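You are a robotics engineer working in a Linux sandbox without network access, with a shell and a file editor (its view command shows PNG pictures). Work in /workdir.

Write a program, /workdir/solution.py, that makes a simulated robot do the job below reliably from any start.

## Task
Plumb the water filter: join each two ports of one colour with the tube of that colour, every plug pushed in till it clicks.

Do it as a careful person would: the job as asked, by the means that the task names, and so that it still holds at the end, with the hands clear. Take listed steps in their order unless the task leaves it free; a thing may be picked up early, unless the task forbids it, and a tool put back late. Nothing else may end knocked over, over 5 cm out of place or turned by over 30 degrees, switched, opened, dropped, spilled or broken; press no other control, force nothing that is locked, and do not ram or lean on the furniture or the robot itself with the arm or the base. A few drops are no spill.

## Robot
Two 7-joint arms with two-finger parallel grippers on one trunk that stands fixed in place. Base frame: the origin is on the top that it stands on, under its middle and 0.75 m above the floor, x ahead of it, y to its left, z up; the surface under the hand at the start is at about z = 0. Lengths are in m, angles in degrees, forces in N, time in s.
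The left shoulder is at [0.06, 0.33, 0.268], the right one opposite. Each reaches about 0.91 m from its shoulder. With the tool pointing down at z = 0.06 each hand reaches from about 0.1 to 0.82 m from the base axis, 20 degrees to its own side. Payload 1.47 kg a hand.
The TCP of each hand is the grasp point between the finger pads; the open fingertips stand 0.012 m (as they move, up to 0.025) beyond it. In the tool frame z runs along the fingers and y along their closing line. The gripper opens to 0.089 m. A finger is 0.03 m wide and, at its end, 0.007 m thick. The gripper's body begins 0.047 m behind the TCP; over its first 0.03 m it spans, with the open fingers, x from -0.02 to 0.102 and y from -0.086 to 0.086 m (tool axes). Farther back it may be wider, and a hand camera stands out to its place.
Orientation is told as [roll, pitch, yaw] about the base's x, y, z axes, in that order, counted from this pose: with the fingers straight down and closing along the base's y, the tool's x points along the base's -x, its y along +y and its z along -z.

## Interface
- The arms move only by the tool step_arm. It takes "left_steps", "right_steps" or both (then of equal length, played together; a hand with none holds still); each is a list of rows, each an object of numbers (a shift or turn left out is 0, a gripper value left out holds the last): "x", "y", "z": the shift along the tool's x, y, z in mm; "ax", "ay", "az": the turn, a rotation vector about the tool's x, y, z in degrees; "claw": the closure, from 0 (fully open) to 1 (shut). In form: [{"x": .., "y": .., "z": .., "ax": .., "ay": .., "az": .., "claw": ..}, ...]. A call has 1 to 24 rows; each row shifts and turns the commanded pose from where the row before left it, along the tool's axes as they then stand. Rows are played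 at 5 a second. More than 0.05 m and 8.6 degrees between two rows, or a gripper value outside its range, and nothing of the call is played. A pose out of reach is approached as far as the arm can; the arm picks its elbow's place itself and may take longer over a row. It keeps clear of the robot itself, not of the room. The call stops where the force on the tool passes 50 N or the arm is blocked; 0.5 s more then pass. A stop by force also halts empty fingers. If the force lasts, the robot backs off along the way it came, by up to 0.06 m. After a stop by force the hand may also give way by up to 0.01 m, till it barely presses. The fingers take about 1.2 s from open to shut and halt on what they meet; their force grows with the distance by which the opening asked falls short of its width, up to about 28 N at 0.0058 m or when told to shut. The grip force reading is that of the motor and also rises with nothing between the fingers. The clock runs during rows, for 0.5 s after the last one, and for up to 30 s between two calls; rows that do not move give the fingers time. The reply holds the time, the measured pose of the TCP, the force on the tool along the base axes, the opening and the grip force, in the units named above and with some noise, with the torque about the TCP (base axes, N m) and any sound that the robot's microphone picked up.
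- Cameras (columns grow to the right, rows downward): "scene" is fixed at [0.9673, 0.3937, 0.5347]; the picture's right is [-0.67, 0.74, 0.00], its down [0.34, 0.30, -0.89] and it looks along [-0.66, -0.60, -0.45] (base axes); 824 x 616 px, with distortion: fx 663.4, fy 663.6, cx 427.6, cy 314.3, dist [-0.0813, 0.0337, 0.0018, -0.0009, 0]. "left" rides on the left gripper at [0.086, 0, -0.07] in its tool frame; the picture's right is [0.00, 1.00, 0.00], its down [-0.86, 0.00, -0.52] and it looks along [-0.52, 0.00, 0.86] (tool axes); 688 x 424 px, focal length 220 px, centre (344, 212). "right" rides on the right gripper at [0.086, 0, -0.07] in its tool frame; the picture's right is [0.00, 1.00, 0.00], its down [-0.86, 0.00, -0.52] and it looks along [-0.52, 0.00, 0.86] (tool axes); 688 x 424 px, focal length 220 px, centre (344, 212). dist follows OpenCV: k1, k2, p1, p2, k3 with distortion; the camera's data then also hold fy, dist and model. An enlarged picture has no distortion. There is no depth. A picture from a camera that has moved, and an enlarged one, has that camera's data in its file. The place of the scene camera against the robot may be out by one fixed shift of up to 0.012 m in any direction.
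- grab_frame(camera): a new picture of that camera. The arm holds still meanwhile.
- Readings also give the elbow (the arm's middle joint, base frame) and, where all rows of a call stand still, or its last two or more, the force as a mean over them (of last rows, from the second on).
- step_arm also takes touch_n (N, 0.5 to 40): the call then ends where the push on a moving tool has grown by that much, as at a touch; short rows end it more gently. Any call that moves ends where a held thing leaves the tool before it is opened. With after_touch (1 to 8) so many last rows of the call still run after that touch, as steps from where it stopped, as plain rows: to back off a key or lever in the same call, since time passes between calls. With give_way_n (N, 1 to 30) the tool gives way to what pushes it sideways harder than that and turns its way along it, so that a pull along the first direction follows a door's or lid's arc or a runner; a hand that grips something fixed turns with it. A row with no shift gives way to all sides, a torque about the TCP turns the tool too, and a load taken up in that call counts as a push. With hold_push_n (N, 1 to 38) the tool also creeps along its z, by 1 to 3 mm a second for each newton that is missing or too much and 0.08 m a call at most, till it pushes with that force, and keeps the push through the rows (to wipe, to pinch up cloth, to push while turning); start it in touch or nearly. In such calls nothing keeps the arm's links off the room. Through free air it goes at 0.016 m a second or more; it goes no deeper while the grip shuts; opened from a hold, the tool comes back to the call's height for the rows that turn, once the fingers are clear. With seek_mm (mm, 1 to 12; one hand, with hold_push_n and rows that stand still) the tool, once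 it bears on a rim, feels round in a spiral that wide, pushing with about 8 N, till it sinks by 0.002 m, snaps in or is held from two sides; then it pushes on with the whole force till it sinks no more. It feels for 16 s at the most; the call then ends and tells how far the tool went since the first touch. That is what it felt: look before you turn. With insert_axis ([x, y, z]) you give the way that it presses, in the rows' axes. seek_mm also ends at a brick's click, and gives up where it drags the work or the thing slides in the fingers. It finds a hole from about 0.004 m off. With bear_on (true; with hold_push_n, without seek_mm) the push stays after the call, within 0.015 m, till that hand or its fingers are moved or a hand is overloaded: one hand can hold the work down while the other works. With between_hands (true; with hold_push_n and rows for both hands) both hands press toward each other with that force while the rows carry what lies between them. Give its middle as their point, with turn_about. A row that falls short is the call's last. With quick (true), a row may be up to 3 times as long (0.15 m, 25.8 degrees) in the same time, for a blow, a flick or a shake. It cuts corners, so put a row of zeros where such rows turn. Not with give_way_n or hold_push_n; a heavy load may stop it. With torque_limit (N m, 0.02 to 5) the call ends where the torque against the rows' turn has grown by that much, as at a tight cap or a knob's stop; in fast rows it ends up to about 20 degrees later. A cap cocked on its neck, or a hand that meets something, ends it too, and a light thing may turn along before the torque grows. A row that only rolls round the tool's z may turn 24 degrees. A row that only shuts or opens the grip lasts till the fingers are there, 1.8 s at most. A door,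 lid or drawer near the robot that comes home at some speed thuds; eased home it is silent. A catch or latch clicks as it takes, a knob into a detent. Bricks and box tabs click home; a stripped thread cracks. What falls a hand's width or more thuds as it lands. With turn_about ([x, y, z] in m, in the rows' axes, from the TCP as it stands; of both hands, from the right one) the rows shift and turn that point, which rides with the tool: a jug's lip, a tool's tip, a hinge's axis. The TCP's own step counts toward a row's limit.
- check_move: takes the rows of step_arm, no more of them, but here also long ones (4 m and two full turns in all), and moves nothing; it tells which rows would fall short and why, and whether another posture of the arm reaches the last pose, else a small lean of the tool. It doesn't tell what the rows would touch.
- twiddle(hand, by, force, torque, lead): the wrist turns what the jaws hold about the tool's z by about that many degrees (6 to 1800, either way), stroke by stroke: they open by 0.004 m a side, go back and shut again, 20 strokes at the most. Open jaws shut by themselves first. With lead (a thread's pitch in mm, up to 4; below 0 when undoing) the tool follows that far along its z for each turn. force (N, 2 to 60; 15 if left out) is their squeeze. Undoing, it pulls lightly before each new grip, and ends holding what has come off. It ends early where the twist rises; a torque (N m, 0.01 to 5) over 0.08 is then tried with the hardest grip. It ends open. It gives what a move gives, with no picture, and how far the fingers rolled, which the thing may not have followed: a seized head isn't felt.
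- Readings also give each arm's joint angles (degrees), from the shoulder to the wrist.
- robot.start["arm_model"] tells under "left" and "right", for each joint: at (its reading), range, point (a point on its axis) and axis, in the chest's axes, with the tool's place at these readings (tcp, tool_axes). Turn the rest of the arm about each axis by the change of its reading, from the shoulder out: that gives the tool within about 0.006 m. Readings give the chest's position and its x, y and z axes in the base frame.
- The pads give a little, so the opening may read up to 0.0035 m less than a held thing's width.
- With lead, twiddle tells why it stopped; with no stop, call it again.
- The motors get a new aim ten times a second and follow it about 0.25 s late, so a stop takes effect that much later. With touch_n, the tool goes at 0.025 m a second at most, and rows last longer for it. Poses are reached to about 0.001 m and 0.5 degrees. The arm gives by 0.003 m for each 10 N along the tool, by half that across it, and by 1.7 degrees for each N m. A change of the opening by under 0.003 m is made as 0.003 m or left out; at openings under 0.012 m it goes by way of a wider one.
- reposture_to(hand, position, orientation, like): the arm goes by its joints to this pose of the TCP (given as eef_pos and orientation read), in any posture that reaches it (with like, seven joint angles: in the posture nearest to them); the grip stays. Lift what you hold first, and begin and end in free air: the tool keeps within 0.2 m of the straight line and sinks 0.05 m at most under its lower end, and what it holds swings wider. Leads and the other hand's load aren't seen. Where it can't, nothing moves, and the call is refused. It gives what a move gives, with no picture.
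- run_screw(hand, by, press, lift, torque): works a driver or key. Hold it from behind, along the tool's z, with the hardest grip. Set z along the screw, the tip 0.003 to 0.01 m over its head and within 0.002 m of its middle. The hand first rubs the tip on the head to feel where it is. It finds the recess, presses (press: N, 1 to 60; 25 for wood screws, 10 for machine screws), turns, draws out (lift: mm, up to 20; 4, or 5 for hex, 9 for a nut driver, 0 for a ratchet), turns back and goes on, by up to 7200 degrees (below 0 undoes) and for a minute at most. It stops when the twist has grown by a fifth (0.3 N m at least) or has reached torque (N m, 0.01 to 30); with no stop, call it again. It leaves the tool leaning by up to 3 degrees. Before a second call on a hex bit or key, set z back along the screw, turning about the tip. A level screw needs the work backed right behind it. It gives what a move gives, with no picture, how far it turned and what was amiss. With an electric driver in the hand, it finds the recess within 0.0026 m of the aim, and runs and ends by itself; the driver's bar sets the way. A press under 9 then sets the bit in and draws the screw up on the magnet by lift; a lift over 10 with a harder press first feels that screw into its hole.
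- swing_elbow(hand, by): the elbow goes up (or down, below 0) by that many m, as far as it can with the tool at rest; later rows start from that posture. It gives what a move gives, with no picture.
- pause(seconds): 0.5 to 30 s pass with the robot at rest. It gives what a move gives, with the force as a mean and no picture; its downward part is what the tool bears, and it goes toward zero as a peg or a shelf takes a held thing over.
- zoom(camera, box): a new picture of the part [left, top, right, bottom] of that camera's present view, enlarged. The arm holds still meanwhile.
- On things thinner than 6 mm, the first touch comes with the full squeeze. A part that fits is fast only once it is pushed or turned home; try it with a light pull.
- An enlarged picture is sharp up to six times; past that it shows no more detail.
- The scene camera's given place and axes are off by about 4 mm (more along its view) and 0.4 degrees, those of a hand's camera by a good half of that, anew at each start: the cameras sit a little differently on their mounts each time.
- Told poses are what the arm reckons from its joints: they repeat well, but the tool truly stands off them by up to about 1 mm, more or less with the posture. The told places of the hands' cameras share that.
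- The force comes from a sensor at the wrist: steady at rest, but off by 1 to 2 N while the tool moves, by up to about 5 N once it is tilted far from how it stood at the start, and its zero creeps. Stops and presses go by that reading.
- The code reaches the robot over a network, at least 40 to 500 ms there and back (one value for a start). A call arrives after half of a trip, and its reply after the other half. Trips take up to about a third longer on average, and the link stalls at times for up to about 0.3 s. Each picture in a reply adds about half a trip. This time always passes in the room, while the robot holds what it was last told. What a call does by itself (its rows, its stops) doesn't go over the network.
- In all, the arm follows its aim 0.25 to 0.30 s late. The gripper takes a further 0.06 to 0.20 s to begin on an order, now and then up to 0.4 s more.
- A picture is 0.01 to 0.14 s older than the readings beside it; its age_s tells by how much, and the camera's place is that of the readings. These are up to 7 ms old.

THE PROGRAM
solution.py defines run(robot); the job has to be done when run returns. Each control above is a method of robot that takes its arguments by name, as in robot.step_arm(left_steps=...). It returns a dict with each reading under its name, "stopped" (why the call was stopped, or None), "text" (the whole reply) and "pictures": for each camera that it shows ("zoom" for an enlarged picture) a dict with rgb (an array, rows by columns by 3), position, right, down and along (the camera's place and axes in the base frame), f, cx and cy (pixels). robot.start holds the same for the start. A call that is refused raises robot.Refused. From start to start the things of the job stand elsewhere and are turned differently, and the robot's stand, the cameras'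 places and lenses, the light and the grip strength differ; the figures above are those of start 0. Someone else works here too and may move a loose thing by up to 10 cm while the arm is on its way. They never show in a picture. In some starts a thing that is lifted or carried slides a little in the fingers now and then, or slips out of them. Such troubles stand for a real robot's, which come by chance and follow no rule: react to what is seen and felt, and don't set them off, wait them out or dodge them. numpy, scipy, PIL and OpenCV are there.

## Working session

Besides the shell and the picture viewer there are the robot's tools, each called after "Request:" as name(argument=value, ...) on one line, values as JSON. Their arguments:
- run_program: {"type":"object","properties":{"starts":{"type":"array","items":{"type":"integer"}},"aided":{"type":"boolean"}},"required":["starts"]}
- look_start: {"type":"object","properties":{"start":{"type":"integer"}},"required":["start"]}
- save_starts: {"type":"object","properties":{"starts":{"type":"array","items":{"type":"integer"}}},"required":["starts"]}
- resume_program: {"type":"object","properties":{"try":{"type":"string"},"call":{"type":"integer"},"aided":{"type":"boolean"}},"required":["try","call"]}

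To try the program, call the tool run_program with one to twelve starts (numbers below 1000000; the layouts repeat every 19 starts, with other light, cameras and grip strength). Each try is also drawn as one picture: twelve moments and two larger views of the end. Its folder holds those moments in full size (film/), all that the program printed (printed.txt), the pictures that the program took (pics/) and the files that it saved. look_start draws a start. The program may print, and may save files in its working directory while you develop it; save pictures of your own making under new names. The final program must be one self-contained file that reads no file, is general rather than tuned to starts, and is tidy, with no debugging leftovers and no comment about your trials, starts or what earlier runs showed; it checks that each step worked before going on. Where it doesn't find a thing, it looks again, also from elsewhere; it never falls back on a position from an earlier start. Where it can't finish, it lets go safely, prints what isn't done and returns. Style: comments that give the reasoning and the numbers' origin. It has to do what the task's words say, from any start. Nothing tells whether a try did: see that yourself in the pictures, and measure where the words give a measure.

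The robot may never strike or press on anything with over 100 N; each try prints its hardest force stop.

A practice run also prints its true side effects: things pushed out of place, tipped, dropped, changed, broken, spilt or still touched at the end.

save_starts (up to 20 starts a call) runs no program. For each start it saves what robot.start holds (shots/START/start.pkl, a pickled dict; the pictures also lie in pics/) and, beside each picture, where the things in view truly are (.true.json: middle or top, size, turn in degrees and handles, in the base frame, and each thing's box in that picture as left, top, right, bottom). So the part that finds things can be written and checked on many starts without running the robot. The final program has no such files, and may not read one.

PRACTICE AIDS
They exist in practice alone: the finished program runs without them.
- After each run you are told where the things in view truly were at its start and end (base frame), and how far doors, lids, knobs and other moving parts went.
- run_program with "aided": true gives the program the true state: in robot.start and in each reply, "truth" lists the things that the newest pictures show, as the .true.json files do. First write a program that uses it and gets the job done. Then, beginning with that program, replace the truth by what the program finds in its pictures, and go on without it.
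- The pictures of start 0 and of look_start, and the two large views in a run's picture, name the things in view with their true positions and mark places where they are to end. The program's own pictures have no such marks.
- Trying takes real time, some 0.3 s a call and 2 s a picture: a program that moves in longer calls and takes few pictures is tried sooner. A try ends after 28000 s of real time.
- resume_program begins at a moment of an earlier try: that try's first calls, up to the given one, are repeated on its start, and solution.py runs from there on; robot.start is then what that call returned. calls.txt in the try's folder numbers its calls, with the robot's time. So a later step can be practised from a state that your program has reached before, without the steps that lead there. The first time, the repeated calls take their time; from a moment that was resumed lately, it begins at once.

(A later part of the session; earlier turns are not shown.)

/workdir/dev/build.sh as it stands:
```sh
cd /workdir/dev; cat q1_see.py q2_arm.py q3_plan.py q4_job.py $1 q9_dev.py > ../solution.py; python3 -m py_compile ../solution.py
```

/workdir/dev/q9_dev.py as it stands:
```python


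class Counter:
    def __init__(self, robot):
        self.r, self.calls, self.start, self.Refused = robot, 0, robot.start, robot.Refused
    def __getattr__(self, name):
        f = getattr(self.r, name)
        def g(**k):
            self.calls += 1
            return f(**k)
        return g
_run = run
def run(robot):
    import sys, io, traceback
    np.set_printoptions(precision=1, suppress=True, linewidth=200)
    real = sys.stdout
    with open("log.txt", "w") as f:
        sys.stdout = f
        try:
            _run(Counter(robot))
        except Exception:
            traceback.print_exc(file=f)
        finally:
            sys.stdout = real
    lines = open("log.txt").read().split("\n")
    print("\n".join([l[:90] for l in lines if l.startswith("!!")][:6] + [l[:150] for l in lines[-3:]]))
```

```bash
cd /workdir && sed -n 1,370p dev/q4_job.py
```

```text
DOUBT = {0: "part", 3: "deaf", 5: "part", 8: "part"}  #dev
PATIENCE = 12
OPEN_GAP = 0.022
FINGERTIP = 0.0245
GRIP_BACK = 0.005
LEAN = 4.0
LOW_Z, HIGH_Z = 0.105, 0.34
PLUG_GAP, TUBE_GAP = (0.011, 0.0162), (0.0038, 0.0075)
HIGH_REACH, LOW_REACH = 0.6, 0.69
WIDE_BOX, CLOSE_BOX, HELD_BOX = (120, 5, 568, 281), (229, 130, 459, 272), (263, 222, 425, 322)
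HAND = np.array([(x, side * y, z) for side in (-1, 1) for x, y, z in (
    (-0.015, 0.02, 0.025), (0.015, 0.02, 0.025), (-0.02, 0.035, -0.02), (0.02, 0.035, -0.02), (-0.02, 0.065, -0.047),
    (0.102, 0.065, -0.047), (-0.04, 0.065, -0.1), (0.04, 0.065, -0.1), (-0.04, 0.03, -0.083), (0.12, 0.03, -0.08))])


class Retry(Exception):
    """A step did not work; the job goes on with a new survey."""


def log(*a):
    print(*[np.round(x, 1) if isinstance(x, (np.ndarray, float, np.floating)) else x for x in a], flush=True)


class Job:
    def __init__(self, robot):
        self.robot, self.rig = robot, Rig(robot)
        self.arms, self.state = self.rig.arms, self.rig.state
        self.filter = self.colours = self.bench = self.seam = self.held = self.held_gap = None
        self.tubes, self.plans, self.order = [], [], []
        self.joined, self.unsure, self.checked = set(), set(), set()
        self.failures, self.rests = [], []
        self.tugs, self.setbacks, self.prepared = 0, 0, False

    def other(self, arm):
        return self.arms[arm is self.arms[0]]

    def lookout(self, arm, along=0.46):
        out, aside = ((0.0, 0.0), (0.04, 0.04), (-0.02, 0.08))[self.setbacks % 3]
        return self.filter.place(0.12 + out, min(arm.side * (along + aside), self.wall - 0.18), 0.29), self.filter.angle, -10.0

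    @property
    def wall(self):
        return 0.64 if self.bench is None else self.filter.local(self.bench[1])[1]

    # Seeing

    def look_down(self, along):
        self.rig.move({arm: [self.lookout(arm, along)] for arm in self.arms})
        return [arm.look(WIDE_BOX) for arm in self.arms]

    def search_filter(self):
        """Looks for the row of ports with the hands' cameras, from farther and farther ahead."""
        for ahead in (0.4, 0.48, 0.56):
            self.rig.move({arm: [(np.array([ahead, arm.side * 0.2, 0.3]), 0.0, 0.0)] for arm in self.arms})
            unit = match_filter([arm.look() for arm in self.arms])
            if unit:
                return unit
        raise Retry("the filter is not seen")

    def prepare(self):
        scene = View(self.robot.grab_frame(camera="scene")["pictures"]["scene"])
        self.filter = match_filter([scene]) or self.search_filter()
        views = self.look_down(0.25)
        for arm, view in zip(self.arms, views):
            arm.balance = view.balance
        self.colours = read_colours(views + [scene], self.filter)
        self.filter = match_filter(views, self.colours) or self.search_filter()
        log("".join(COLOURS[c][0] for c in self.colours))
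        for arm in self.arms:
            self.calibrate(arm)
        self.measure_bench()

    def calibrate(self, arm):
        unit = self.filter
        middle = np.clip(arm.side * 0.12, *(arm.shoulder[1] - unit.middle[1] + np.array([-0.25, 0.25])))
        sights = []
        for out, along, z, turn, lean in ((0.2, 0, 0.2, 0, 22), (0.13, -0.08, 0.1, -35, 15), (0.13, 0.08, 0.1, 35, 15),
                                          (0.06, 0, 0.095, 0, 10)):
            pose = unit.place(out, middle + along, z), unit.angle + turn, lean
            self.rig.move({arm: [pose], self.other(arm): [self.lookout(self.other(arm))]})
            view = arm.look()
            seen = see_ports(view, unit, self.colours)
            if seen:
                sights.append((view, seen))

        def residuals(p):
            errors = [p[4:7] / 0.01, p[7:] / 0.017, [(p[3] - PORT_Z) / 0.003]]
            for view, seen in sights:
                view.correct(p[4:])
                errors.append(disc_errors(view, Filter(*p[:4]), seen))
            return np.concatenate(errors)

        fit = least_squares(residuals, [*unit.middle[:2], unit.angle, PORT_Z, *np.zeros(6)], loss="soft_l1",
                            f_scale=0.5, x_scale=[0.001, 0.001, 0.1] + [0.001] * 7)
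        self.filter, arm.fix = Filter(*fit.x[:4]), fit.x[4:]
        print(arm.name, "fix", np.round(arm.fix, 5).tolist(), "bal", np.round(arm.balance.astype(float), 3).tolist())  #dev
        log("cal", [len(s) for _, s in sights], "rms um", fit.fun[7:].std() * 1000, self.filter.middle * 1000, self.filter.angle)
        arm.move(arm.shifted(UP * 0.1))

    def locate_filter(self, views):
        for search in (False, True):
            unit = match_filter(views, self.colours) if search else self.filter
            if unit is None:
                break
            sights = [(view, seen) for view in views if (seen := see_ports(view, unit, self.colours))]
            if sum(len(seen) for _, seen in sights) < 2:
                continue

            def residuals(p):
                return np.concatenate([disc_errors(view, Filter(*p), seen) for view, seen in sights]
                                      + [[(p[3] - PORT_Z) / 0.003, (p[2] - unit.angle) / 3]])

            fit = least_squares(residuals, [*unit.middle[:2], unit.angle, PORT_Z], loss="soft_l1", f_scale=0.5,
                                x_scale=[0.001, 0.001, 0.1, 0.001])
            log("   filter", fit.x[[0, 1, 3]] * 1000, round(fit.x[2], 2), [len(s) for _, s in sights], "rms um", int(fit.fun[:-2].std() * 1000), "searched" * bool(search))
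            if abs(fit.x[3] - PORT_Z) < 0.008:
                self.filter = Filter(*fit.x)
                return True
        log("   filter not seen")
        return False

    def table_plan(self, views, height, low, high):
        """A plan of what lies on the table. The filter is blanked, and so is the plug of a half-joined tube that
        sits in it. Joined tubes hang in the air and are drawn from their own height."""
        plan = Plan(views, height, low, high, raised=[tube.colour for tube in self.tubes if not tube.open])
        out, along = self.filter.local(plan.points)
        plan.layers[:, (out < 0.003) & (np.abs(along) < 0.37)] = 0
        for view in views:
            share = (view.origin[2] - PORT_Z) / (view.origin[2] - height)
            out, along = self.filter.local(view.origin + (plan.points - view.origin) * share)
            for port in self.joined:
                if self.tubes[self.colours[port]].open:
                    plan.layers[self.colours[port], (out < BODY + 0.004) & (np.abs(along - port_along(port)) < 0.011)] = 0
        return plan

    def measure_bench(self):
        """How far tubes may be laid along the filter, each way: as far as the wooden top goes, and on to the next
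        table if that is level. At the wood's edge the excess of red over blue falls by 0.25 or more of their sum
        within 40 mm; sheen and shade change it by 0.03 at most."""
        steps, ends = np.arange(0.36, 0.82, 0.005), []
        for arm, view in zip(self.arms, self.look_down(0.46)):
            points = np.array([[self.filter.place(out, arm.side * step, 0.0) for out in np.arange(0, 0.25, 0.01)] for step in steps])
            red, _, blue = (view.sample(points) * view.balance).transpose(2, 0, 1)
            warmth = np.quantile((red - blue) / (red + blue + 1), 0.8, axis=1)
            fall = np.convolve(warmth, np.repeat([-0.25, 0.25], 4), "valid")
            ends.append(arm.side * steps[fall.argmax() + 4 if fall.max() > 0.1 else -1])
        self.bench = np.array([self.filter.place(0.1, end, 0.0) for end in sorted(ends)])
        self.seam, arm = self.bench[0].copy(), self.arms[1]
        spot = self.seam - self.filter.along * 0.1
        arm.grip(OPEN_GAP)
        arm.move((spot + UP * 0.2, self.filter.angle, 0.0), (spot + UP * 0.06, self.filter.angle, 0.0))
        if arm.feel(-UP * 0.045, 3.0, creep=0.02) and abs(arm.position[2] - FINGERTIP) < 0.005:
            self.bench[0] -= self.filter.along * 0.27
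        log("bench", np.array(ends) * 1000, "next table z", arm.position[2] * 1000)
        self.withdraw()

    def survey(self):
        views = self.look_down(0.16)
        self.locate_filter(views)
        for arm in self.arms:
            arm.set_upright()
        views += self.look_down(0.46)
        for port in self.joined - self.checked:
            seated = max(plug_in_port(view, self.filter, port, self.colours[port]) for view in views)
            if seated < 0.7: log("!! seated", port, seated * 100)  #dev
            if seated < 0.25:
                self.unsure.add(port)
        self.tubes = [Tube(colour, [port for port in range(PORTS) if self.colours[port] == colour], self.joined)
                      for colour in range(WHITE)]
        self.plans, found = [], []
        sides = np.array([view.origin[1] for view in views])
        for index, view in enumerate(views):
            plan = self.table_plan([view], REST_Z, view.origin - [0.3, 0.31, 0], view.origin + [0.17, 0.31, 0])
            self.plans.append(plan)
            own = (np.abs(plan.points[..., 1:2] - sides).argmin(-1) == index) & (self.filter.local(plan.points)[0] < 0.34)
            for upper, lower in crossings(plan.solid, own):
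                if self.tubes[upper].open:
                    self.tubes[lower].under.add(self.tubes[upper])
            for tube, mask in zip(self.tubes, plan.solid):
                tube.cells = np.r_[tube.cells, self.filter.flat(plan.points[::2, ::2][(own & (mask > 0))[::2, ::2]])]
                for plug in find_plugs(plan, tube.colour) if tube.open else []:
                    plug.clutter, plug.stem_clutter = clutter(plan, plug), stem_clutter(plan, plug)
                    found.append((plug.score - 0.5 * abs(plug.middle[1] - view.origin[1]), plug))
        for _, plug in sorted(found, key=lambda entry: -entry[0]):
            tube = self.tubes[plug.colour]
            if plug.score > 0.65 and len(tube.plugs) < len(tube.open) and len(tube.cells) and all(
                    np.linalg.norm(plug.middle - other.middle) > 0.011 for other in tube.plugs):
                tube.plugs.append(plug)
        arcs = self.obstacles(tube for tube in self.tubes if not tube.open)
        for tube in self.tubes:
            for plug, mate in zip(tube.plugs, tube.plugs[::-1]):
                plug.roofed = crowding(arcs, footprint(self.filter.flat(plug.middle), plug.angle - self.filter.angle))
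                rest = self.filter.place(*tube.cells.mean(0), 0.0) if mate is plug else mate.middle + 0.08 * mate.back
                plug.side = np.copysign(1, np.cross(plug.back + mate.back, plug.middle + 0.08 * plug.back - rest)[2])
        log(f"t={self.state['clock']:.0f} call {getattr(self.robot, 'calls', 0)} survey")
        for tube in self.tubes:  #dev
            if tube.open: log("     ", COLOURS[tube.colour], len(tube.cells), "under", "".join(COLOURS[t.colour][0] for t in tube.under), "|", " | ".join(self.tell(p) + f" c{p.clutter:.2f}/{p.stem_clutter:.2f} r{p.roofed:.1f} {p.side:+.0f}" for p in tube.plugs))  #dev

    def tell(self, p):  #dev
        d, s = self.filter.local(p.middle)  #dev
        return f"{COLOURS[p.colour][0]} d{d*1000:.0f} s{s*1000:.0f} a{wrap(p.angle - self.filter.angle):.0f} q{p.score:.2f}"  #dev

    # Deciding

    def obstacles(self, tubes):
        return cKDTree(np.concatenate([NOWHERE] + [tube.cells for tube in tubes]))

    def others(self, tube):
        return self.obstacles(other for other in self.tubes if other is not tube)

    def covers(self, arm, point, reach):
        """Whether the point is within that level distance of the shoulder and clear of the other, waiting hand."""
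        return np.linalg.norm((point - arm.shoulder)[:2]) < reach and arm.side * self.filter.local(point)[1] > -0.22

    def serves(self, arm, port):
        return arm.side * port_along(port) > -0.18 and self.covers(arm, self.filter.port(port) + self.filter.out * 0.05, 0.62)

    def direct(self, point, port):
        """Whether one arm can take a plug from this point to the port."""
        return any(self.serves(arm, port) and self.covers(arm, point, LOW_REACH) for arm in self.arms)

    def failed(self, plug):
        return sum(other.colour == plug.colour and np.linalg.norm((other.middle - plug.middle)[:2]) < 0.012
                   for other in self.failures)

    def difficulty(self, plug):
        """From 0 for a plug that lies free; from 1 on it isn't tried."""
        return 5 * plug.clutter + 0.4 * plug.roofed + max(0.85 - plug.score, 0) + 0.6 * self.failed(plug)

    def next_tube(self):
        """(tube, port): the port is None where the tube has to be moved aside."""
        handicap = {port: 0.4 for port in range(PORTS)}
        for tube in self.tubes:
            for plug in tube.plugs:
                port = tube.port_for(plug)
                handicap[port] = 0.3 * min(self.difficulty(plug), 1) + 0.2 * (not self.direct(plug.middle, port))
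        self.order = [(tube, tube.open[0], port_along(np.array(tube.ports))) for tube in self.tubes if len(tube.open) == 1]
        self.order += best_order(self.tubes, handicap)
        log("   order", " ".join(f"{COLOURS[t.colour][0]}{p}" for t, p, _ in self.order))
        if not self.order:
            raise Retry("a tube is not seen")
        first, port, zone = self.order[0]
        loose = [tube for tube, _, _ in self.order if len(tube.open) == 2]
        blockers = [tube for tube in loose if tube.blocks(first, zone)]
        if len(first.open) == 1 or not blockers:
            return first, port
        tube = blockers[-1]
        for _ in loose:
            tube = next((upper for upper in loose if upper in tube.under and tube not in upper.under), tube)
        return tube, None

    def resting_place(self, arm, tube, side):
        """(cost, (out, along)) of the best place for this arm to lay a loose tube down by the plug on that side."""
        rank = [step[0] for step in self.order].index(tube)
        port, obstacles = self.order[rank][1], self.others(tube)
        overlap = {other: 0.15 for other in self.tubes if not other.open}
        overlap.update({step[0]: 0.6 if index < rank else 0.3 for index, step in enumerate(self.order) if index != rank})
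        first, seam = self.filter.local(np.array([self.bench[0], self.seam]))[1]
        options = [(np.inf, (0.1, 0.0))]
        for along in np.arange(first + 0.11, self.wall - 0.12 - TRAIL * (side < 0), 0.01):
            beside = along - side * TRAIL
            low, high = min(along, beside) - 0.025, max(along, beside) + 0.025
            shared = 0.05 * abs(along - port_along(port)) + 0.2 * (min(abs(along - seam), abs(beside - seam)) < 0.025)
            shared += sum(0.25 if index else 2.0 for index, (_, _, zone) in enumerate(self.order[:rank])
                          if low < zone[1] and high > zone[0])
            shared += 0.3 * sum(colour == tube.colour and abs(rest - along) < 0.03 for colour, rest in self.rests)
            for out in (0.06, 0.085, 0.11, 0.135, 0.16):
                point = self.filter.place(out, along, 0.0)
                if self.covers(arm, point, HIGH_REACH + 0.03):
                    cost = shared + 0.3 * abs(out - 0.085) + (0.2 if rank else 2.0) * (not self.direct(point, port))
                    cost += crowding(obstacles, footprint((out, along))) + 0.3 * crowding(obstacles, footprint((out, beside)))
                    cost += sum(price for other, price in overlap.items() if other.lies_in(low, high, out - 0.03, out + 0.2))
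                    options.append((cost, (out, along)))
        return min(options)

    def hand_is_clear(self, position, angle, lean):
        points = position + HAND @ tool_axes(angle, lean).T
        out, along = self.filter.local(points)
        low = ((out < 0.004) & (points[:, 2] < 0.086)) | ((out < -0.026) & (points[:, 2] < 0.24))
        return not ((low & (np.abs(along) < 0.39)) | (along > self.wall - 0.015)).any()

    def grasp_pose(self, plug, angle):
        """Square to the plug, or turned and leaning up to 9 degrees off if the hand clears the filter only so."""
        square = LEAN + np.clip(-plug.pitch, -20, 15)
        for share in np.linspace(0, 1, 5):
            turned = angle - share * np.clip(wrap(angle - self.filter.angle), -9, 9)
            lean = square + share * max(LEAN + 9 - square, 0)
            pose = plug.middle + plug.back * GRIP_BACK - tool_axes(turned, lean)[:, 2] * (FINGERTIP - 0.006), turned, lean
            if self.hand_is_clear(*pose):
                break
        return pose

    def close_looks(self, plug, angle):
        above = plug.middle * [1, 1, 0] + heading(angle) * 0.012 + UP * 0.1
        return [(above + heading(angle + 90) * side, angle, 8.0) for side in (-0.022, 0.022)]

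    def stem_pose(self, plug, angle):
        """Upright over the stem, with the fingers' rear edges 5 mm before the plug's body."""
        return (plug.middle - plug.back * (BODY / 2 + 0.02)) * [1, 1, 0] + UP * (FINGERTIP + 0.001), angle, 0.0

    def approach(self, arm, plug, turn, pose_for):
        """The hand's angle for taking the plug, `turn` degrees from the plug's own; None if it can't."""
        bearing = arm.bearing(plug.middle)
        angle = bearing + wrap(plug.angle + turn - bearing)
        poses = self.close_looks(plug, angle) + [pose_for(plug, angle)]
        if abs(angle - bearing) < 160 and all(self.hand_is_clear(*pose) for pose in poses) and arm.reaches(*poses):
            return angle
        return None

    # Handling

    def close_views(self, arm, plug, angle):
        views = []
        arm.grip(OPEN_GAP)
        for pose in self.close_looks(plug, angle):
            arm.move(pose)
            views.append(arm.look(CLOSE_BOX))
        return views

    def inspect(self, arm, plug, angle):
        views, best = self.close_views(arm, plug, angle), None
        for height in np.arange(REST_Z, 0.04, 0.006):
            plan = self.table_plan(views, height, plug.middle - 0.07, plug.middle + 0.07)
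            for other in find_plugs(plan, plug.colour):
                other.score -= 4 * np.linalg.norm((other.tip - plug.tip)[:2]) + abs(wrap(other.angle - plug.angle)) / 300
                if best is None or other.score > best.score:
                    best = other
        if best is None or best.score < 0.5 or np.linalg.norm((best.middle - plug.middle)[:2]) > 0.03:
            raise Retry("the plug is no longer where it was seen")
        fitted = fit_plug(views, best, self.filter)
        fitted.score = best.score  #dev
        log("   close", self.tell(fitted), "z", fitted.middle[2] * 1000, "pitch", fitted.pitch, "seen", fitted.seen * 100,
            "clutter", 100 * clutter(self.table_plan(views, REST_Z, plug.middle - 0.07, plug.middle + 0.07), fitted))
        return fitted

    def reach_down(self, arm, pose):
        """Lowers the open fingers to the pose, by feel from above the joined plugs; gives how far short they stopped."""
        above = max(0.08 - pose[0][2], 0.02)
        arm.move((pose[0] + UP * above, *pose[1:]), within=0.001)
        touched = arm.feel(pose[0] - UP * 0.0015 - arm.aim, 3.0, creep=0.006)
        log("   down", touched, (arm.position - pose[0]) * 1000, "z", arm.position[2] * 1000, arm.force)
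        return arm.position[2] - pose[0][2]

    def lift(self, arm, z):
        """Backs a little away from the filter first: a lying stem can be under its front edge."""
        away = self.filter.out * np.clip(0.06 - self.filter.local(arm.aim)[0], 0, 0.02)
        arm.move(arm.shifted(away + UP * 0.002), ((arm.aim + away) * [1, 1, 0] + UP * z, arm.angle, arm.lean), step=0.02)

    def check_hold(self, arm):
        if not self.held_gap[0] < arm.read("finger_gap") < self.held_gap[1]:
            log("   gap", arm.read("finger_gap") * 1000)
            raise Retry("the fingers do not hold what they should")

    def grasp(self, arm, plug, pose):
        if self.reach_down(arm, pose) > 0.0035 + 0.015 * abs(np.sin(np.radians(pose[2]))):
            raise Retry("a finger came down on something")
        arm.grip(0.0)
        middle, back = arm.axes.T @ (plug.middle - arm.position), arm.axes.T @ plug.back
        self.held_gap = PLUG_GAP
        self.held = plug.colour, middle * [1, 0, 1], back * [1, 0, 1] / np.linalg.norm(back[[0, 2]])
        log("   gap", arm.read("finger_gap") * 1000, "held", middle * 1000, arm.force)

    def pick(self, arm, plug, angle):
        seen = self.inspect(arm, plug, angle)
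        pose = self.grasp_pose(seen, angle + wrap(seen.angle - plug.angle))
        if pose[2] > LEAN + 2: log("   leaning", pose[2], "turned", wrap(pose[1] - seen.angle))  #dev
        self.grasp(arm, seen, pose)
        self.check_hold(arm)
```

```bash
cd /workdir && sed -n 371,739p dev/q4_job.py
```

```text
        self.lift(arm, LOW_Z)
        self.check_hold(arm)

    def carry(self, arm, spot):
        """Takes a loose tube, hanging from one plug, over the others; ends low over the spot."""
        def high(point):
            offset = (point - arm.shoulder) * [1, 1, 0]
            return arm.shoulder * [1, 1, 0] + offset * min(HIGH_REACH / np.linalg.norm(offset), 1) + UP * HIGH_Z

        unit = self.filter
        start, over = np.maximum(unit.flat(arm.aim), (0.06, -np.inf)), unit.place(*spot, 0.0) - unit.out * 0.04
        caught = arm.feel(high(unit.place(*start, 0.0)) - arm.aim, 10.0, step=0.02)
        log("   high", arm.force, arm.read("finger_gap") * 1000)
        if "held thing left" in self.state["text"]:
            raise Retry("the tube slipped from the fingers")
        if caught:
            self.lay_down(arm, start, arm.angle - unit.angle)
            raise Retry("the tube is caught on something")
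        self.check_hold(arm)
        arm.glide(high(over), unit.angle, LEAN)
        self.check_hold(arm)
        arm.glide(over + UP * 0.23, unit.angle, LEAN, step=0.015)
        arm.glide(unit.place(*spot, LOW_Z), unit.angle, LEAN, step=0.02)
        self.check_hold(arm)

    def lay_down(self, arm, spot, skew=0.0):
        point, angle = self.filter.place(*spot, 0.0), self.filter.angle + skew
        arm.move((point + UP * LOW_Z, angle, LEAN), (point + UP * 0.075, angle, LEAN), step=0.02)
        arm.feel(-UP * 0.05, 3.0, creep=0.009)
        log("   laid z", arm.position[2] * 1000)
        arm.grip(OPEN_GAP)

    def held_plug(self, arm):
        colour, middle, back = self.held
        back = arm.axes @ back
        return Plug(colour, arm.position + arm.axes @ middle, angle_of(back), np.degrees(np.arcsin(back[2])))

    def measure_held(self, arm, on_face=False):
        view, plug = arm.look(HELD_BOX), self.held_plug(arm)
        shift, match = find_tip(view, plug)
        if match < 0.6 or np.linalg.norm(shift) > 0.004:
            log("   tip match", match * 100, shift * 1000)
            raise Retry("the plug has slid in the fingers")
        if on_face:
            shift = view.on_plane(view.project(plug.tip + shift), self.filter.middle, self.filter.out) - plug.tip
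        self.held = plug.colour, self.held[1] + arm.axes.T @ shift, self.held[2]
        log("   in hand", self.held[1] * 1000, "tip moved", shift * 1000, "match", int(match * 100), "gap", arm.read("finger_gap") * 1000)

    def facing(self, port, distance):
        """The hand's pose that has the held plug square to the port, its tip `distance` from the face."""
        _, middle, back = self.held
        lean = float(np.clip(np.degrees(np.arctan2(-back[2], back[0])), 0, 30))
        tip = tool_axes(self.filter.angle, lean) @ (middle - back * (BODY / 2 + STEM))
        return self.filter.port(port) + UP * 0.0007 + self.filter.out * distance - tip, self.filter.angle, lean

    def steady(self, arm, port):
        along = port_along(port)
        if arm.side * along > -0.12:
            return
        spot = self.filter.place(-0.02, np.clip(along - 0.25 * np.sign(along), -0.06, 0.03), TOP_Z + 0.03)
        arm.move((spot + UP * 0.18 + self.filter.out * 0.04, self.filter.angle, 0.0), (spot, self.filter.angle, 0.0))
        rest = arm.force[2]
        if not arm.feel(-UP * 0.03, 3.0, creep=0.018):
            raise Retry("the filter's top was not felt")
        force = arm.force[2] - rest
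        for _ in range(5):
            if force > 18:
                break
            force = arm.lean_on(-UP * min((22 - force) / 4000, 0.004))[2] - rest
        log("   steady z", arm.position[2] * 1000, "force", force, "elbow", arm.read("elbow") * 1000)

    def depth(self, arm):
        """How far the held plug's tip is behind the filter's face."""
        return -self.filter.local(self.held_plug(arm).tip)[0]

    def push(self, arm, port):
        """Pushes the stem in step by step, giving way sideways; True at the click."""
        self.unsure.add(port)
        out = self.filter.out
        rest, force, clicked = arm.lean_on(0 * out), np.zeros(3), False
        trace = []  #dev
        mode = DOUBT.pop(len(self.joined), None)  #dev
        for _ in range(25):
            force = arm.lean_on(-out * 0.002 + np.clip((force - out * (force @ out)) / 4000, -0.001, 0.001)) - rest
            depth = self.depth(arm)
            clicked = depth > 0.008 and ("snap" in self.state["text"] or "click" in self.state["text"])
            trace.append(f"{depth*1000:.1f}:{force @ out:.0f}" + "*" * bool(clicked))  #dev
            if mode == "deaf": clicked = False  #dev
            if mode == "part" and depth > 0.0072 and force @ out > 7.5: break  #dev
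            if clicked or force @ out > (11 if depth < 0.004 else 28) or depth > STEM + 0.007:
                break
        log("   push", " ".join(trace), "side", force, "" if clicked else "FAILED", mode or "")
        log("   offset", np.array([self.filter.out, self.filter.along, UP]) @ (self.held_plug(arm).tip - self.filter.port(port)) * 1000)
        if clicked:
            self.joined.add(port)
        if clicked or depth < 0.004:
            self.unsure.remove(port)
        self.relax(arm)
        return clicked

    def relax(self, arm):
        """Takes the strain out of an arm that presses, so that it doesn't jump when it lets go."""
        if np.linalg.norm(arm.force) > 4:
            arm.lean_on(arm.position - arm.aim)

    def hover(self, arm, pose):
        """Goes over that pose and finds the ports afresh, from there or else from nearer to the filter's middle."""
        above = pose[0] * [1, 1, 0] + UP * LOW_Z, *pose[1:]
        arm.move(above, step=0.02)
        if not self.locate_filter([arm.look()]):
            inward = -np.sign(self.filter.local(arm.aim)[1]) * self.filter.along
            arm.move(arm.shifted(inward * 0.04 + (self.filter.out + UP) * 0.02), step=0.02)
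            if not self.locate_filter([arm.look()]):
                raise Retry("the ports are not seen")
            arm.move(above, step=0.02)

    def insert(self, arm, port):
        self.hover(arm, self.facing(port, 0.012))
        self.check_hold(arm)
        self.steady(self.other(arm), port)
        for _ in range(2):
            position, angle, lean = self.facing(port, 0.012)
            arm.move((position * [1, 1, 0] + UP * arm.aim[2], angle, lean), (position + UP * 0.005, angle, lean), step=0.02)
            self.locate_filter([arm.look()])
            for on_face in (False, True):
                self.measure_held(arm, on_face)
                if on_face:
                    arm.move(arm.shifted(self.filter.out * 0.004))
                arm.move(self.facing(port, 0.003), within=0.0008)
                if self.push(arm, port):
                    return
                if port in self.unsure:
                    raise Retry("the stem went in, but no click was heard")
        raise Retry("the stem did not find the port")

    def recheck(self, port):
        """Feels for a plug in a port that is in doubt and, with this fresh grip, pushes it as far as it goes."""
        self.unsure.remove(port)
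        arm = min(self.arms, key=lambda arm: np.linalg.norm(self.filter.port(port) - arm.shoulder) - self.serves(arm, port))
        log(">> recheck", port, arm.name)

        def plug():
            return Plug(self.colours[port], self.filter.port(port) + self.filter.out * (BODY / 2 + 0.002), self.filter.angle)

        arm.grip(OPEN_GAP)
        self.hover(arm, self.grasp_pose(plug(), self.filter.angle))
        self.steady(self.other(arm), port)
        self.grasp(arm, plug(), self.grasp_pose(plug(), self.filter.angle))
        self.joined.discard(port)
        self.check_hold(arm)
        self.push(arm, port)
        self.joined.add(port)
        self.checked.add(port)
        self.unsure.discard(port)

    def take_back(self, arm):
        """Lifts a plug that did not go in, and lets the other hand leave the filter."""
        self.relax(arm)
        self.lift(arm, LOW_Z)
        holder = self.other(arm)
        if holder.aim[2] < 0.2:
            holder.move(holder.shifted(UP * 0.05), holder.shifted(UP * 0.18 + self.filter.out * 0.1), self.lookout(holder))

    def withdraw(self):
        """Both hands let go and rise. They open wide just over the arcs, so that no tube stays hooked on them."""
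        for arm in sorted(self.arms, key=lambda arm: arm.read("finger_gap")):
            self.relax(arm)
            if arm.read("finger_gap") < OPEN_GAP - 0.004:
                arm.grip(OPEN_GAP)
            if arm.aim[2] < 0.2 and self.filter:
                clear = arm.aim * [1, 1, 0] + self.filter.out * max(0.075 - self.filter.local(arm.aim)[0], 0)
                arm.move(arm.shifted(UP * 0.05), (clear + UP * max(arm.aim[2] + 0.05, 0.12), arm.angle, arm.lean), step=0.025)
                arm.grip(FULL_GAP)
                arm.move((clear + UP * 0.24, arm.angle, arm.lean))
            elif arm.read("finger_gap") < FULL_GAP - 0.01:
                arm.grip(FULL_GAP)

    def move_tube(self, tube, port):
        """Takes the tube by a plug, to `port` if that can be done and else to a resting place.
        False if no plug can be taken."""
        options = []
        for plug in tube.plugs:
            for arm in self.arms:
                if self.difficulty(plug) < 1 and self.covers(arm, plug.middle, LOW_REACH + 0.04):
                    cost = self.difficulty(plug) + 0.1 * np.linalg.norm(plug.middle - arm.shoulder)
                    if port == tube.port_for(plug) and self.serves(arm, port):
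                        options.append((cost - 0.4, plug, arm, None))
                    elif len(tube.open) == 1:
                        options.append((cost + 1, plug, arm, landing(tube.mate(port), port, self.others(tube))[1]))
                    else:
                        extra, spot = self.resting_place(arm, tube, plug.side)
                        options.append((cost + extra, plug, arm, spot))
        for cost, plug, arm, spot in sorted(options, key=lambda option: option[0]):
            angle = self.approach(arm, plug, 0, self.grasp_pose)
            if angle is not None:
                log(">>", self.tell(plug), arm.name, f"cost {cost:.2f}", "to", port if spot is None else np.array(spot) * 1000)
                self.failures.append(plug)
                self.pick(arm, plug, angle)
                self.failures.pop()
                if spot is None:
                    self.join(arm, tube, port)
                else:
                    self.set_aside(arm, tube, spot)
                return True
        return False

    def set_aside(self, arm, tube, spot):
        """Lays the held plug down. That of a half-joined tube is turned as it would come to rest by itself;
        laid square, it would slide off to the filter's foot."""
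        self.rests.append((tube.colour, spot[1]))
        if len(tube.open) == 2:
            self.carry(arm, spot)
            self.lay_down(arm, spot)
        else:
            self.lay_down(arm, (spot[0] + 0.01, spot[1]), splay(spot[1] - port_along(tube.mate(tube.open[0]))))

    def join(self, arm, tube, port):
        """Plugs in the held plug. If that fails it is laid down, to be taken afresh."""
        mate, obstacles = tube.mate(port), self.others(tube)
        if len(tube.open) == 2:
            crowd, (out, along) = landing(port, mate, obstacles)
            way = np.sign(mate - port)
            log("   landing", out * 1000, along * 1000, "crowd", crowd * 100)
            self.carry(arm, (out, port_along(port) + (along - port_along(port) - way * TRAIL) / 0.88))
        try:
            self.insert(arm, port)
            log("   HOME", port)  #dev
        except Retry:
            if port in self.unsure:
                raise
            self.take_back(arm)
            if len(tube.open) == 2:
                spots = [(0.065, along - way * gap) for gap in np.arange(0.05, 0.14, 0.01)]
                self.lay_down(arm, min(spots, key=lambda spot: crowding(obstacles, footprint(spot))))
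            else:
                self.set_aside(arm, tube, landing(mate, port, obstacles)[1])
            raise

    def uncross(self, tube):
        """Plugs that lie hooked in a V leave room only at their stems. The upper one lifts free; which that is
        doesn't show, so they take turns. False if no stem can be taken."""
        turn = (-1) ** sum(colour == tube.colour for colour, _ in self.rests)
        for plug in sorted(tube.plugs, key=lambda plug: turn * plug.side):
            if len(tube.open) < 2 or plug.stem_clutter > 0.1 or plug.score < 0.8 or self.failed(plug) > 1:
                continue
            arms = [arm for arm in self.arms if self.covers(arm, plug.middle, LOW_REACH)]
            for arm in sorted(arms, key=lambda arm: self.resting_place(arm, tube, plug.side)[0]):
                angle = self.approach(arm, plug, 0, self.stem_pose)
                if angle is not None:
                    out, along = self.resting_place(arm, tube, plug.side)[1]
                    log(">> stem", self.tell(plug), arm.name, "to", out * 1000, along * 1000)
                    self.failures.append(plug)
                    seen = self.inspect(arm, plug, angle)
                    self.pinch(arm, self.stem_pose(seen, angle + wrap(seen.angle - plug.angle)), 0.0135)
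                    self.lift(arm, LOW_Z)
                    self.set_aside(arm, tube, (max(out, 0.085), along))
                    return True
        return False

    def pinch(self, arm, pose, gap):
        """Takes a stem or the tube itself, from that opening."""
        arm.grip(gap)
        self.reach_down(arm, pose)
        arm.grip(0.002)
        log("   gap", arm.read("finger_gap") * 1000)
        self.held_gap = TUBE_GAP
        self.check_hold(arm)

    def take_stretch(self, tube, near):
        """Closes the fingers on the tube itself, near that point; gives the arm and the piece that it holds."""
        plan = min(self.plans, key=lambda plan: abs(plan.points[..., 1].mean() - near[1]))
        stretch = find_stretch(plan, tube.colour, near, [other.middle for other in self.failures])
        if stretch is None:
            raise Retry(f"the {COLOURS[tube.colour]} tube is not seen")
        self.failures.append(stretch)
        stretch.angle += 180 * (stretch.back @ (stretch.middle - near) < 0)
        arms = sorted(self.arms, key=lambda arm: np.linalg.norm(stretch.middle - arm.shoulder))
        ways = ((arm, self.approach(arm, stretch, turn, self.grasp_pose)) for turn in (0, 180) for arm in arms
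                if self.covers(arm, stretch.middle, LOW_REACH + 0.04))
        arm, angle = next((way for way in ways if way[1] is not None), (None, None))
        if arm is None:
            raise Retry("that piece of the tube can't be reached")
        log(">> tug", self.tell(stretch), arm.name)
        views = self.close_views(arm, stretch, angle)
        plans = (self.table_plan(views, z, stretch.middle - 0.04, stretch.middle + 0.04) for z in np.arange(TUBE_R, 0.045, 0.004))
        seen = max(filter(None, (find_stretch(plan, tube.colour, stretch.middle) for plan in plans)),
                   key=lambda piece: piece.score, default=None)
        if seen is None:
            raise Retry("the tube is no longer where it was seen")
        log("   close", self.tell(seen), "z", seen.middle[2] * 1000)
        height = max(seen.middle[2] - 0.012, 0.0) + FINGERTIP + 0.001
        self.pinch(arm, (seen.middle * [1, 1, 0] + UP * height, angle + wrap(2 * (seen.angle - angle)) / 2, 0.0), 0.016)
        return arm, seen

    def tug(self, tube):
        """Moves a tube by the tube itself when the fingers can't get at a plug."""
        unit = self.filter
        plug = min(tube.plugs, key=self.difficulty, default=None)
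        if plug:
            near = plug.middle
        elif len(tube.cells):
            near = unit.place(*tube.free_end(), 0.0)
        else:
            raise Retry(f"the {COLOURS[tube.colour]} tube is not seen")
        arm, piece = self.take_stretch(tube, near)
        if len(tube.open) == 2:
            out, along = self.resting_place(arm, tube, plug.side if plug else 1)[1]
            self.lift(arm, LOW_Z)
            log("   shift to", out * 1000, along * 1000)
            self.set_aside(arm, tube, (min(out + np.linalg.norm(piece.middle - near), 0.18), along))
            return
        start, grip, obstacles = unit.flat(near), unit.flat(piece.middle), self.others(tube)
        skew = angle_of(piece.middle - near) - unit.angle
        self.tugs += 1

        def cost(shift):
            out, along = start + shift
            taut = np.hypot(out, along - port_along(tube.mate(tube.open[0]))) > 0.19
            return (crowding(obstacles, footprint((out, along), skew)) + 0.5 * crowding(obstacles, np.linspace(grip, grip + shift, 6)[2:])
                    + 2 * taut + 20 * max(0.07 - out, 0) + 5 * abs(np.linalg.norm(shift) - 0.035 - 0.02 * (self.tugs % 3)))

        shift = min((length * heading(turn)[:2] for length in (0.035, 0.055, 0.075) for turn in np.arange(0.0, 360, 15)), key=cost)
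        log("   shift", shift * 1000, "cost", cost(shift) * 100)
        arm.move(arm.shifted(UP * 0.004))
        arm.feel(shift[0] * unit.out + shift[1] * unit.along, 8.0)
        arm.feel(-UP * 0.004, 3.0, creep=0.004)
        arm.grip(OPEN_GAP)

    def advance(self):
        """One round: hands clear, a fresh survey, and one plug or tube handled."""
        self.withdraw()
        if not self.prepared:
            self.prepare()
            self.prepared = True
        self.survey()
        if self.unsure:
            self.recheck(min(self.unsure))
        elif len(self.joined) < PORTS:
            tube, port = self.next_tube()
            if not (self.move_tube(tube, port) or self.uncross(tube)):
                self.tug(tube)
        else:
            return True
        return False

    def plumb(self):
        idle = most = 0
        last = []  #dev
        while idle < PATIENCE:
            try:
                if self.advance():
                    break
                last = []  #dev
            except (Retry, Blocked, self.robot.Refused) as trouble:
                log("!!", trouble)
                self.setbacks += 1
                last.append(str(trouble))  #dev
                if len(last) >= 7 or last.count(last[-1]) >= 5: break  #dev
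            idle = 0 if len(self.joined) > most else idle + 1
            most = max(most, len(self.joined))
        try:
            self.withdraw()
        except (Blocked, self.robot.Refused) as trouble:
            print("The hands are not clear:", trouble)
        log("joined", len(self.joined), sorted(self.joined), "t", self.state["clock"], "elbows", [int(1000 * a.back) for a in self.arms])


def run(robot):
    Job(robot).plumb()
```

```bash
cd /workdir && sh dev/build.sh && cat dev/brief.sh && ls runs | tail -15 && df -h /workdir | tail -1
```

```text
# brief view of a log
grep -E "^>>|^!!|HOME|order|STOP|short|FAILED|laid|^t=|held against|shift|bench|tip match|Error|File" $1/log.txt | sed -e 's/stopped in row/row/; s/; the commanded pose is now.*\[(/ [(/' | awk '/^t=/{t=$1" c"$3; next} /order/{sub(/ +order/,""); printf "\n%s [%s ]", t, $0; next} {gsub(/^ +/,""); printf " %s;", substr($0,1,110)}' | sed -e 's/HOME \([0-9]*\) \[[^]]*\]/HOME \1/g; s/laid z/z/g'; echo
020_start35
020_start36
020_start37
021_start38
021_start41
021_start43
021_start44
021_start46
021_start48
021_start49
021_start51
021_start52
021_start54
021_start55
021_start56
/dev/vda        252G  5.7G   76G   7% /
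```

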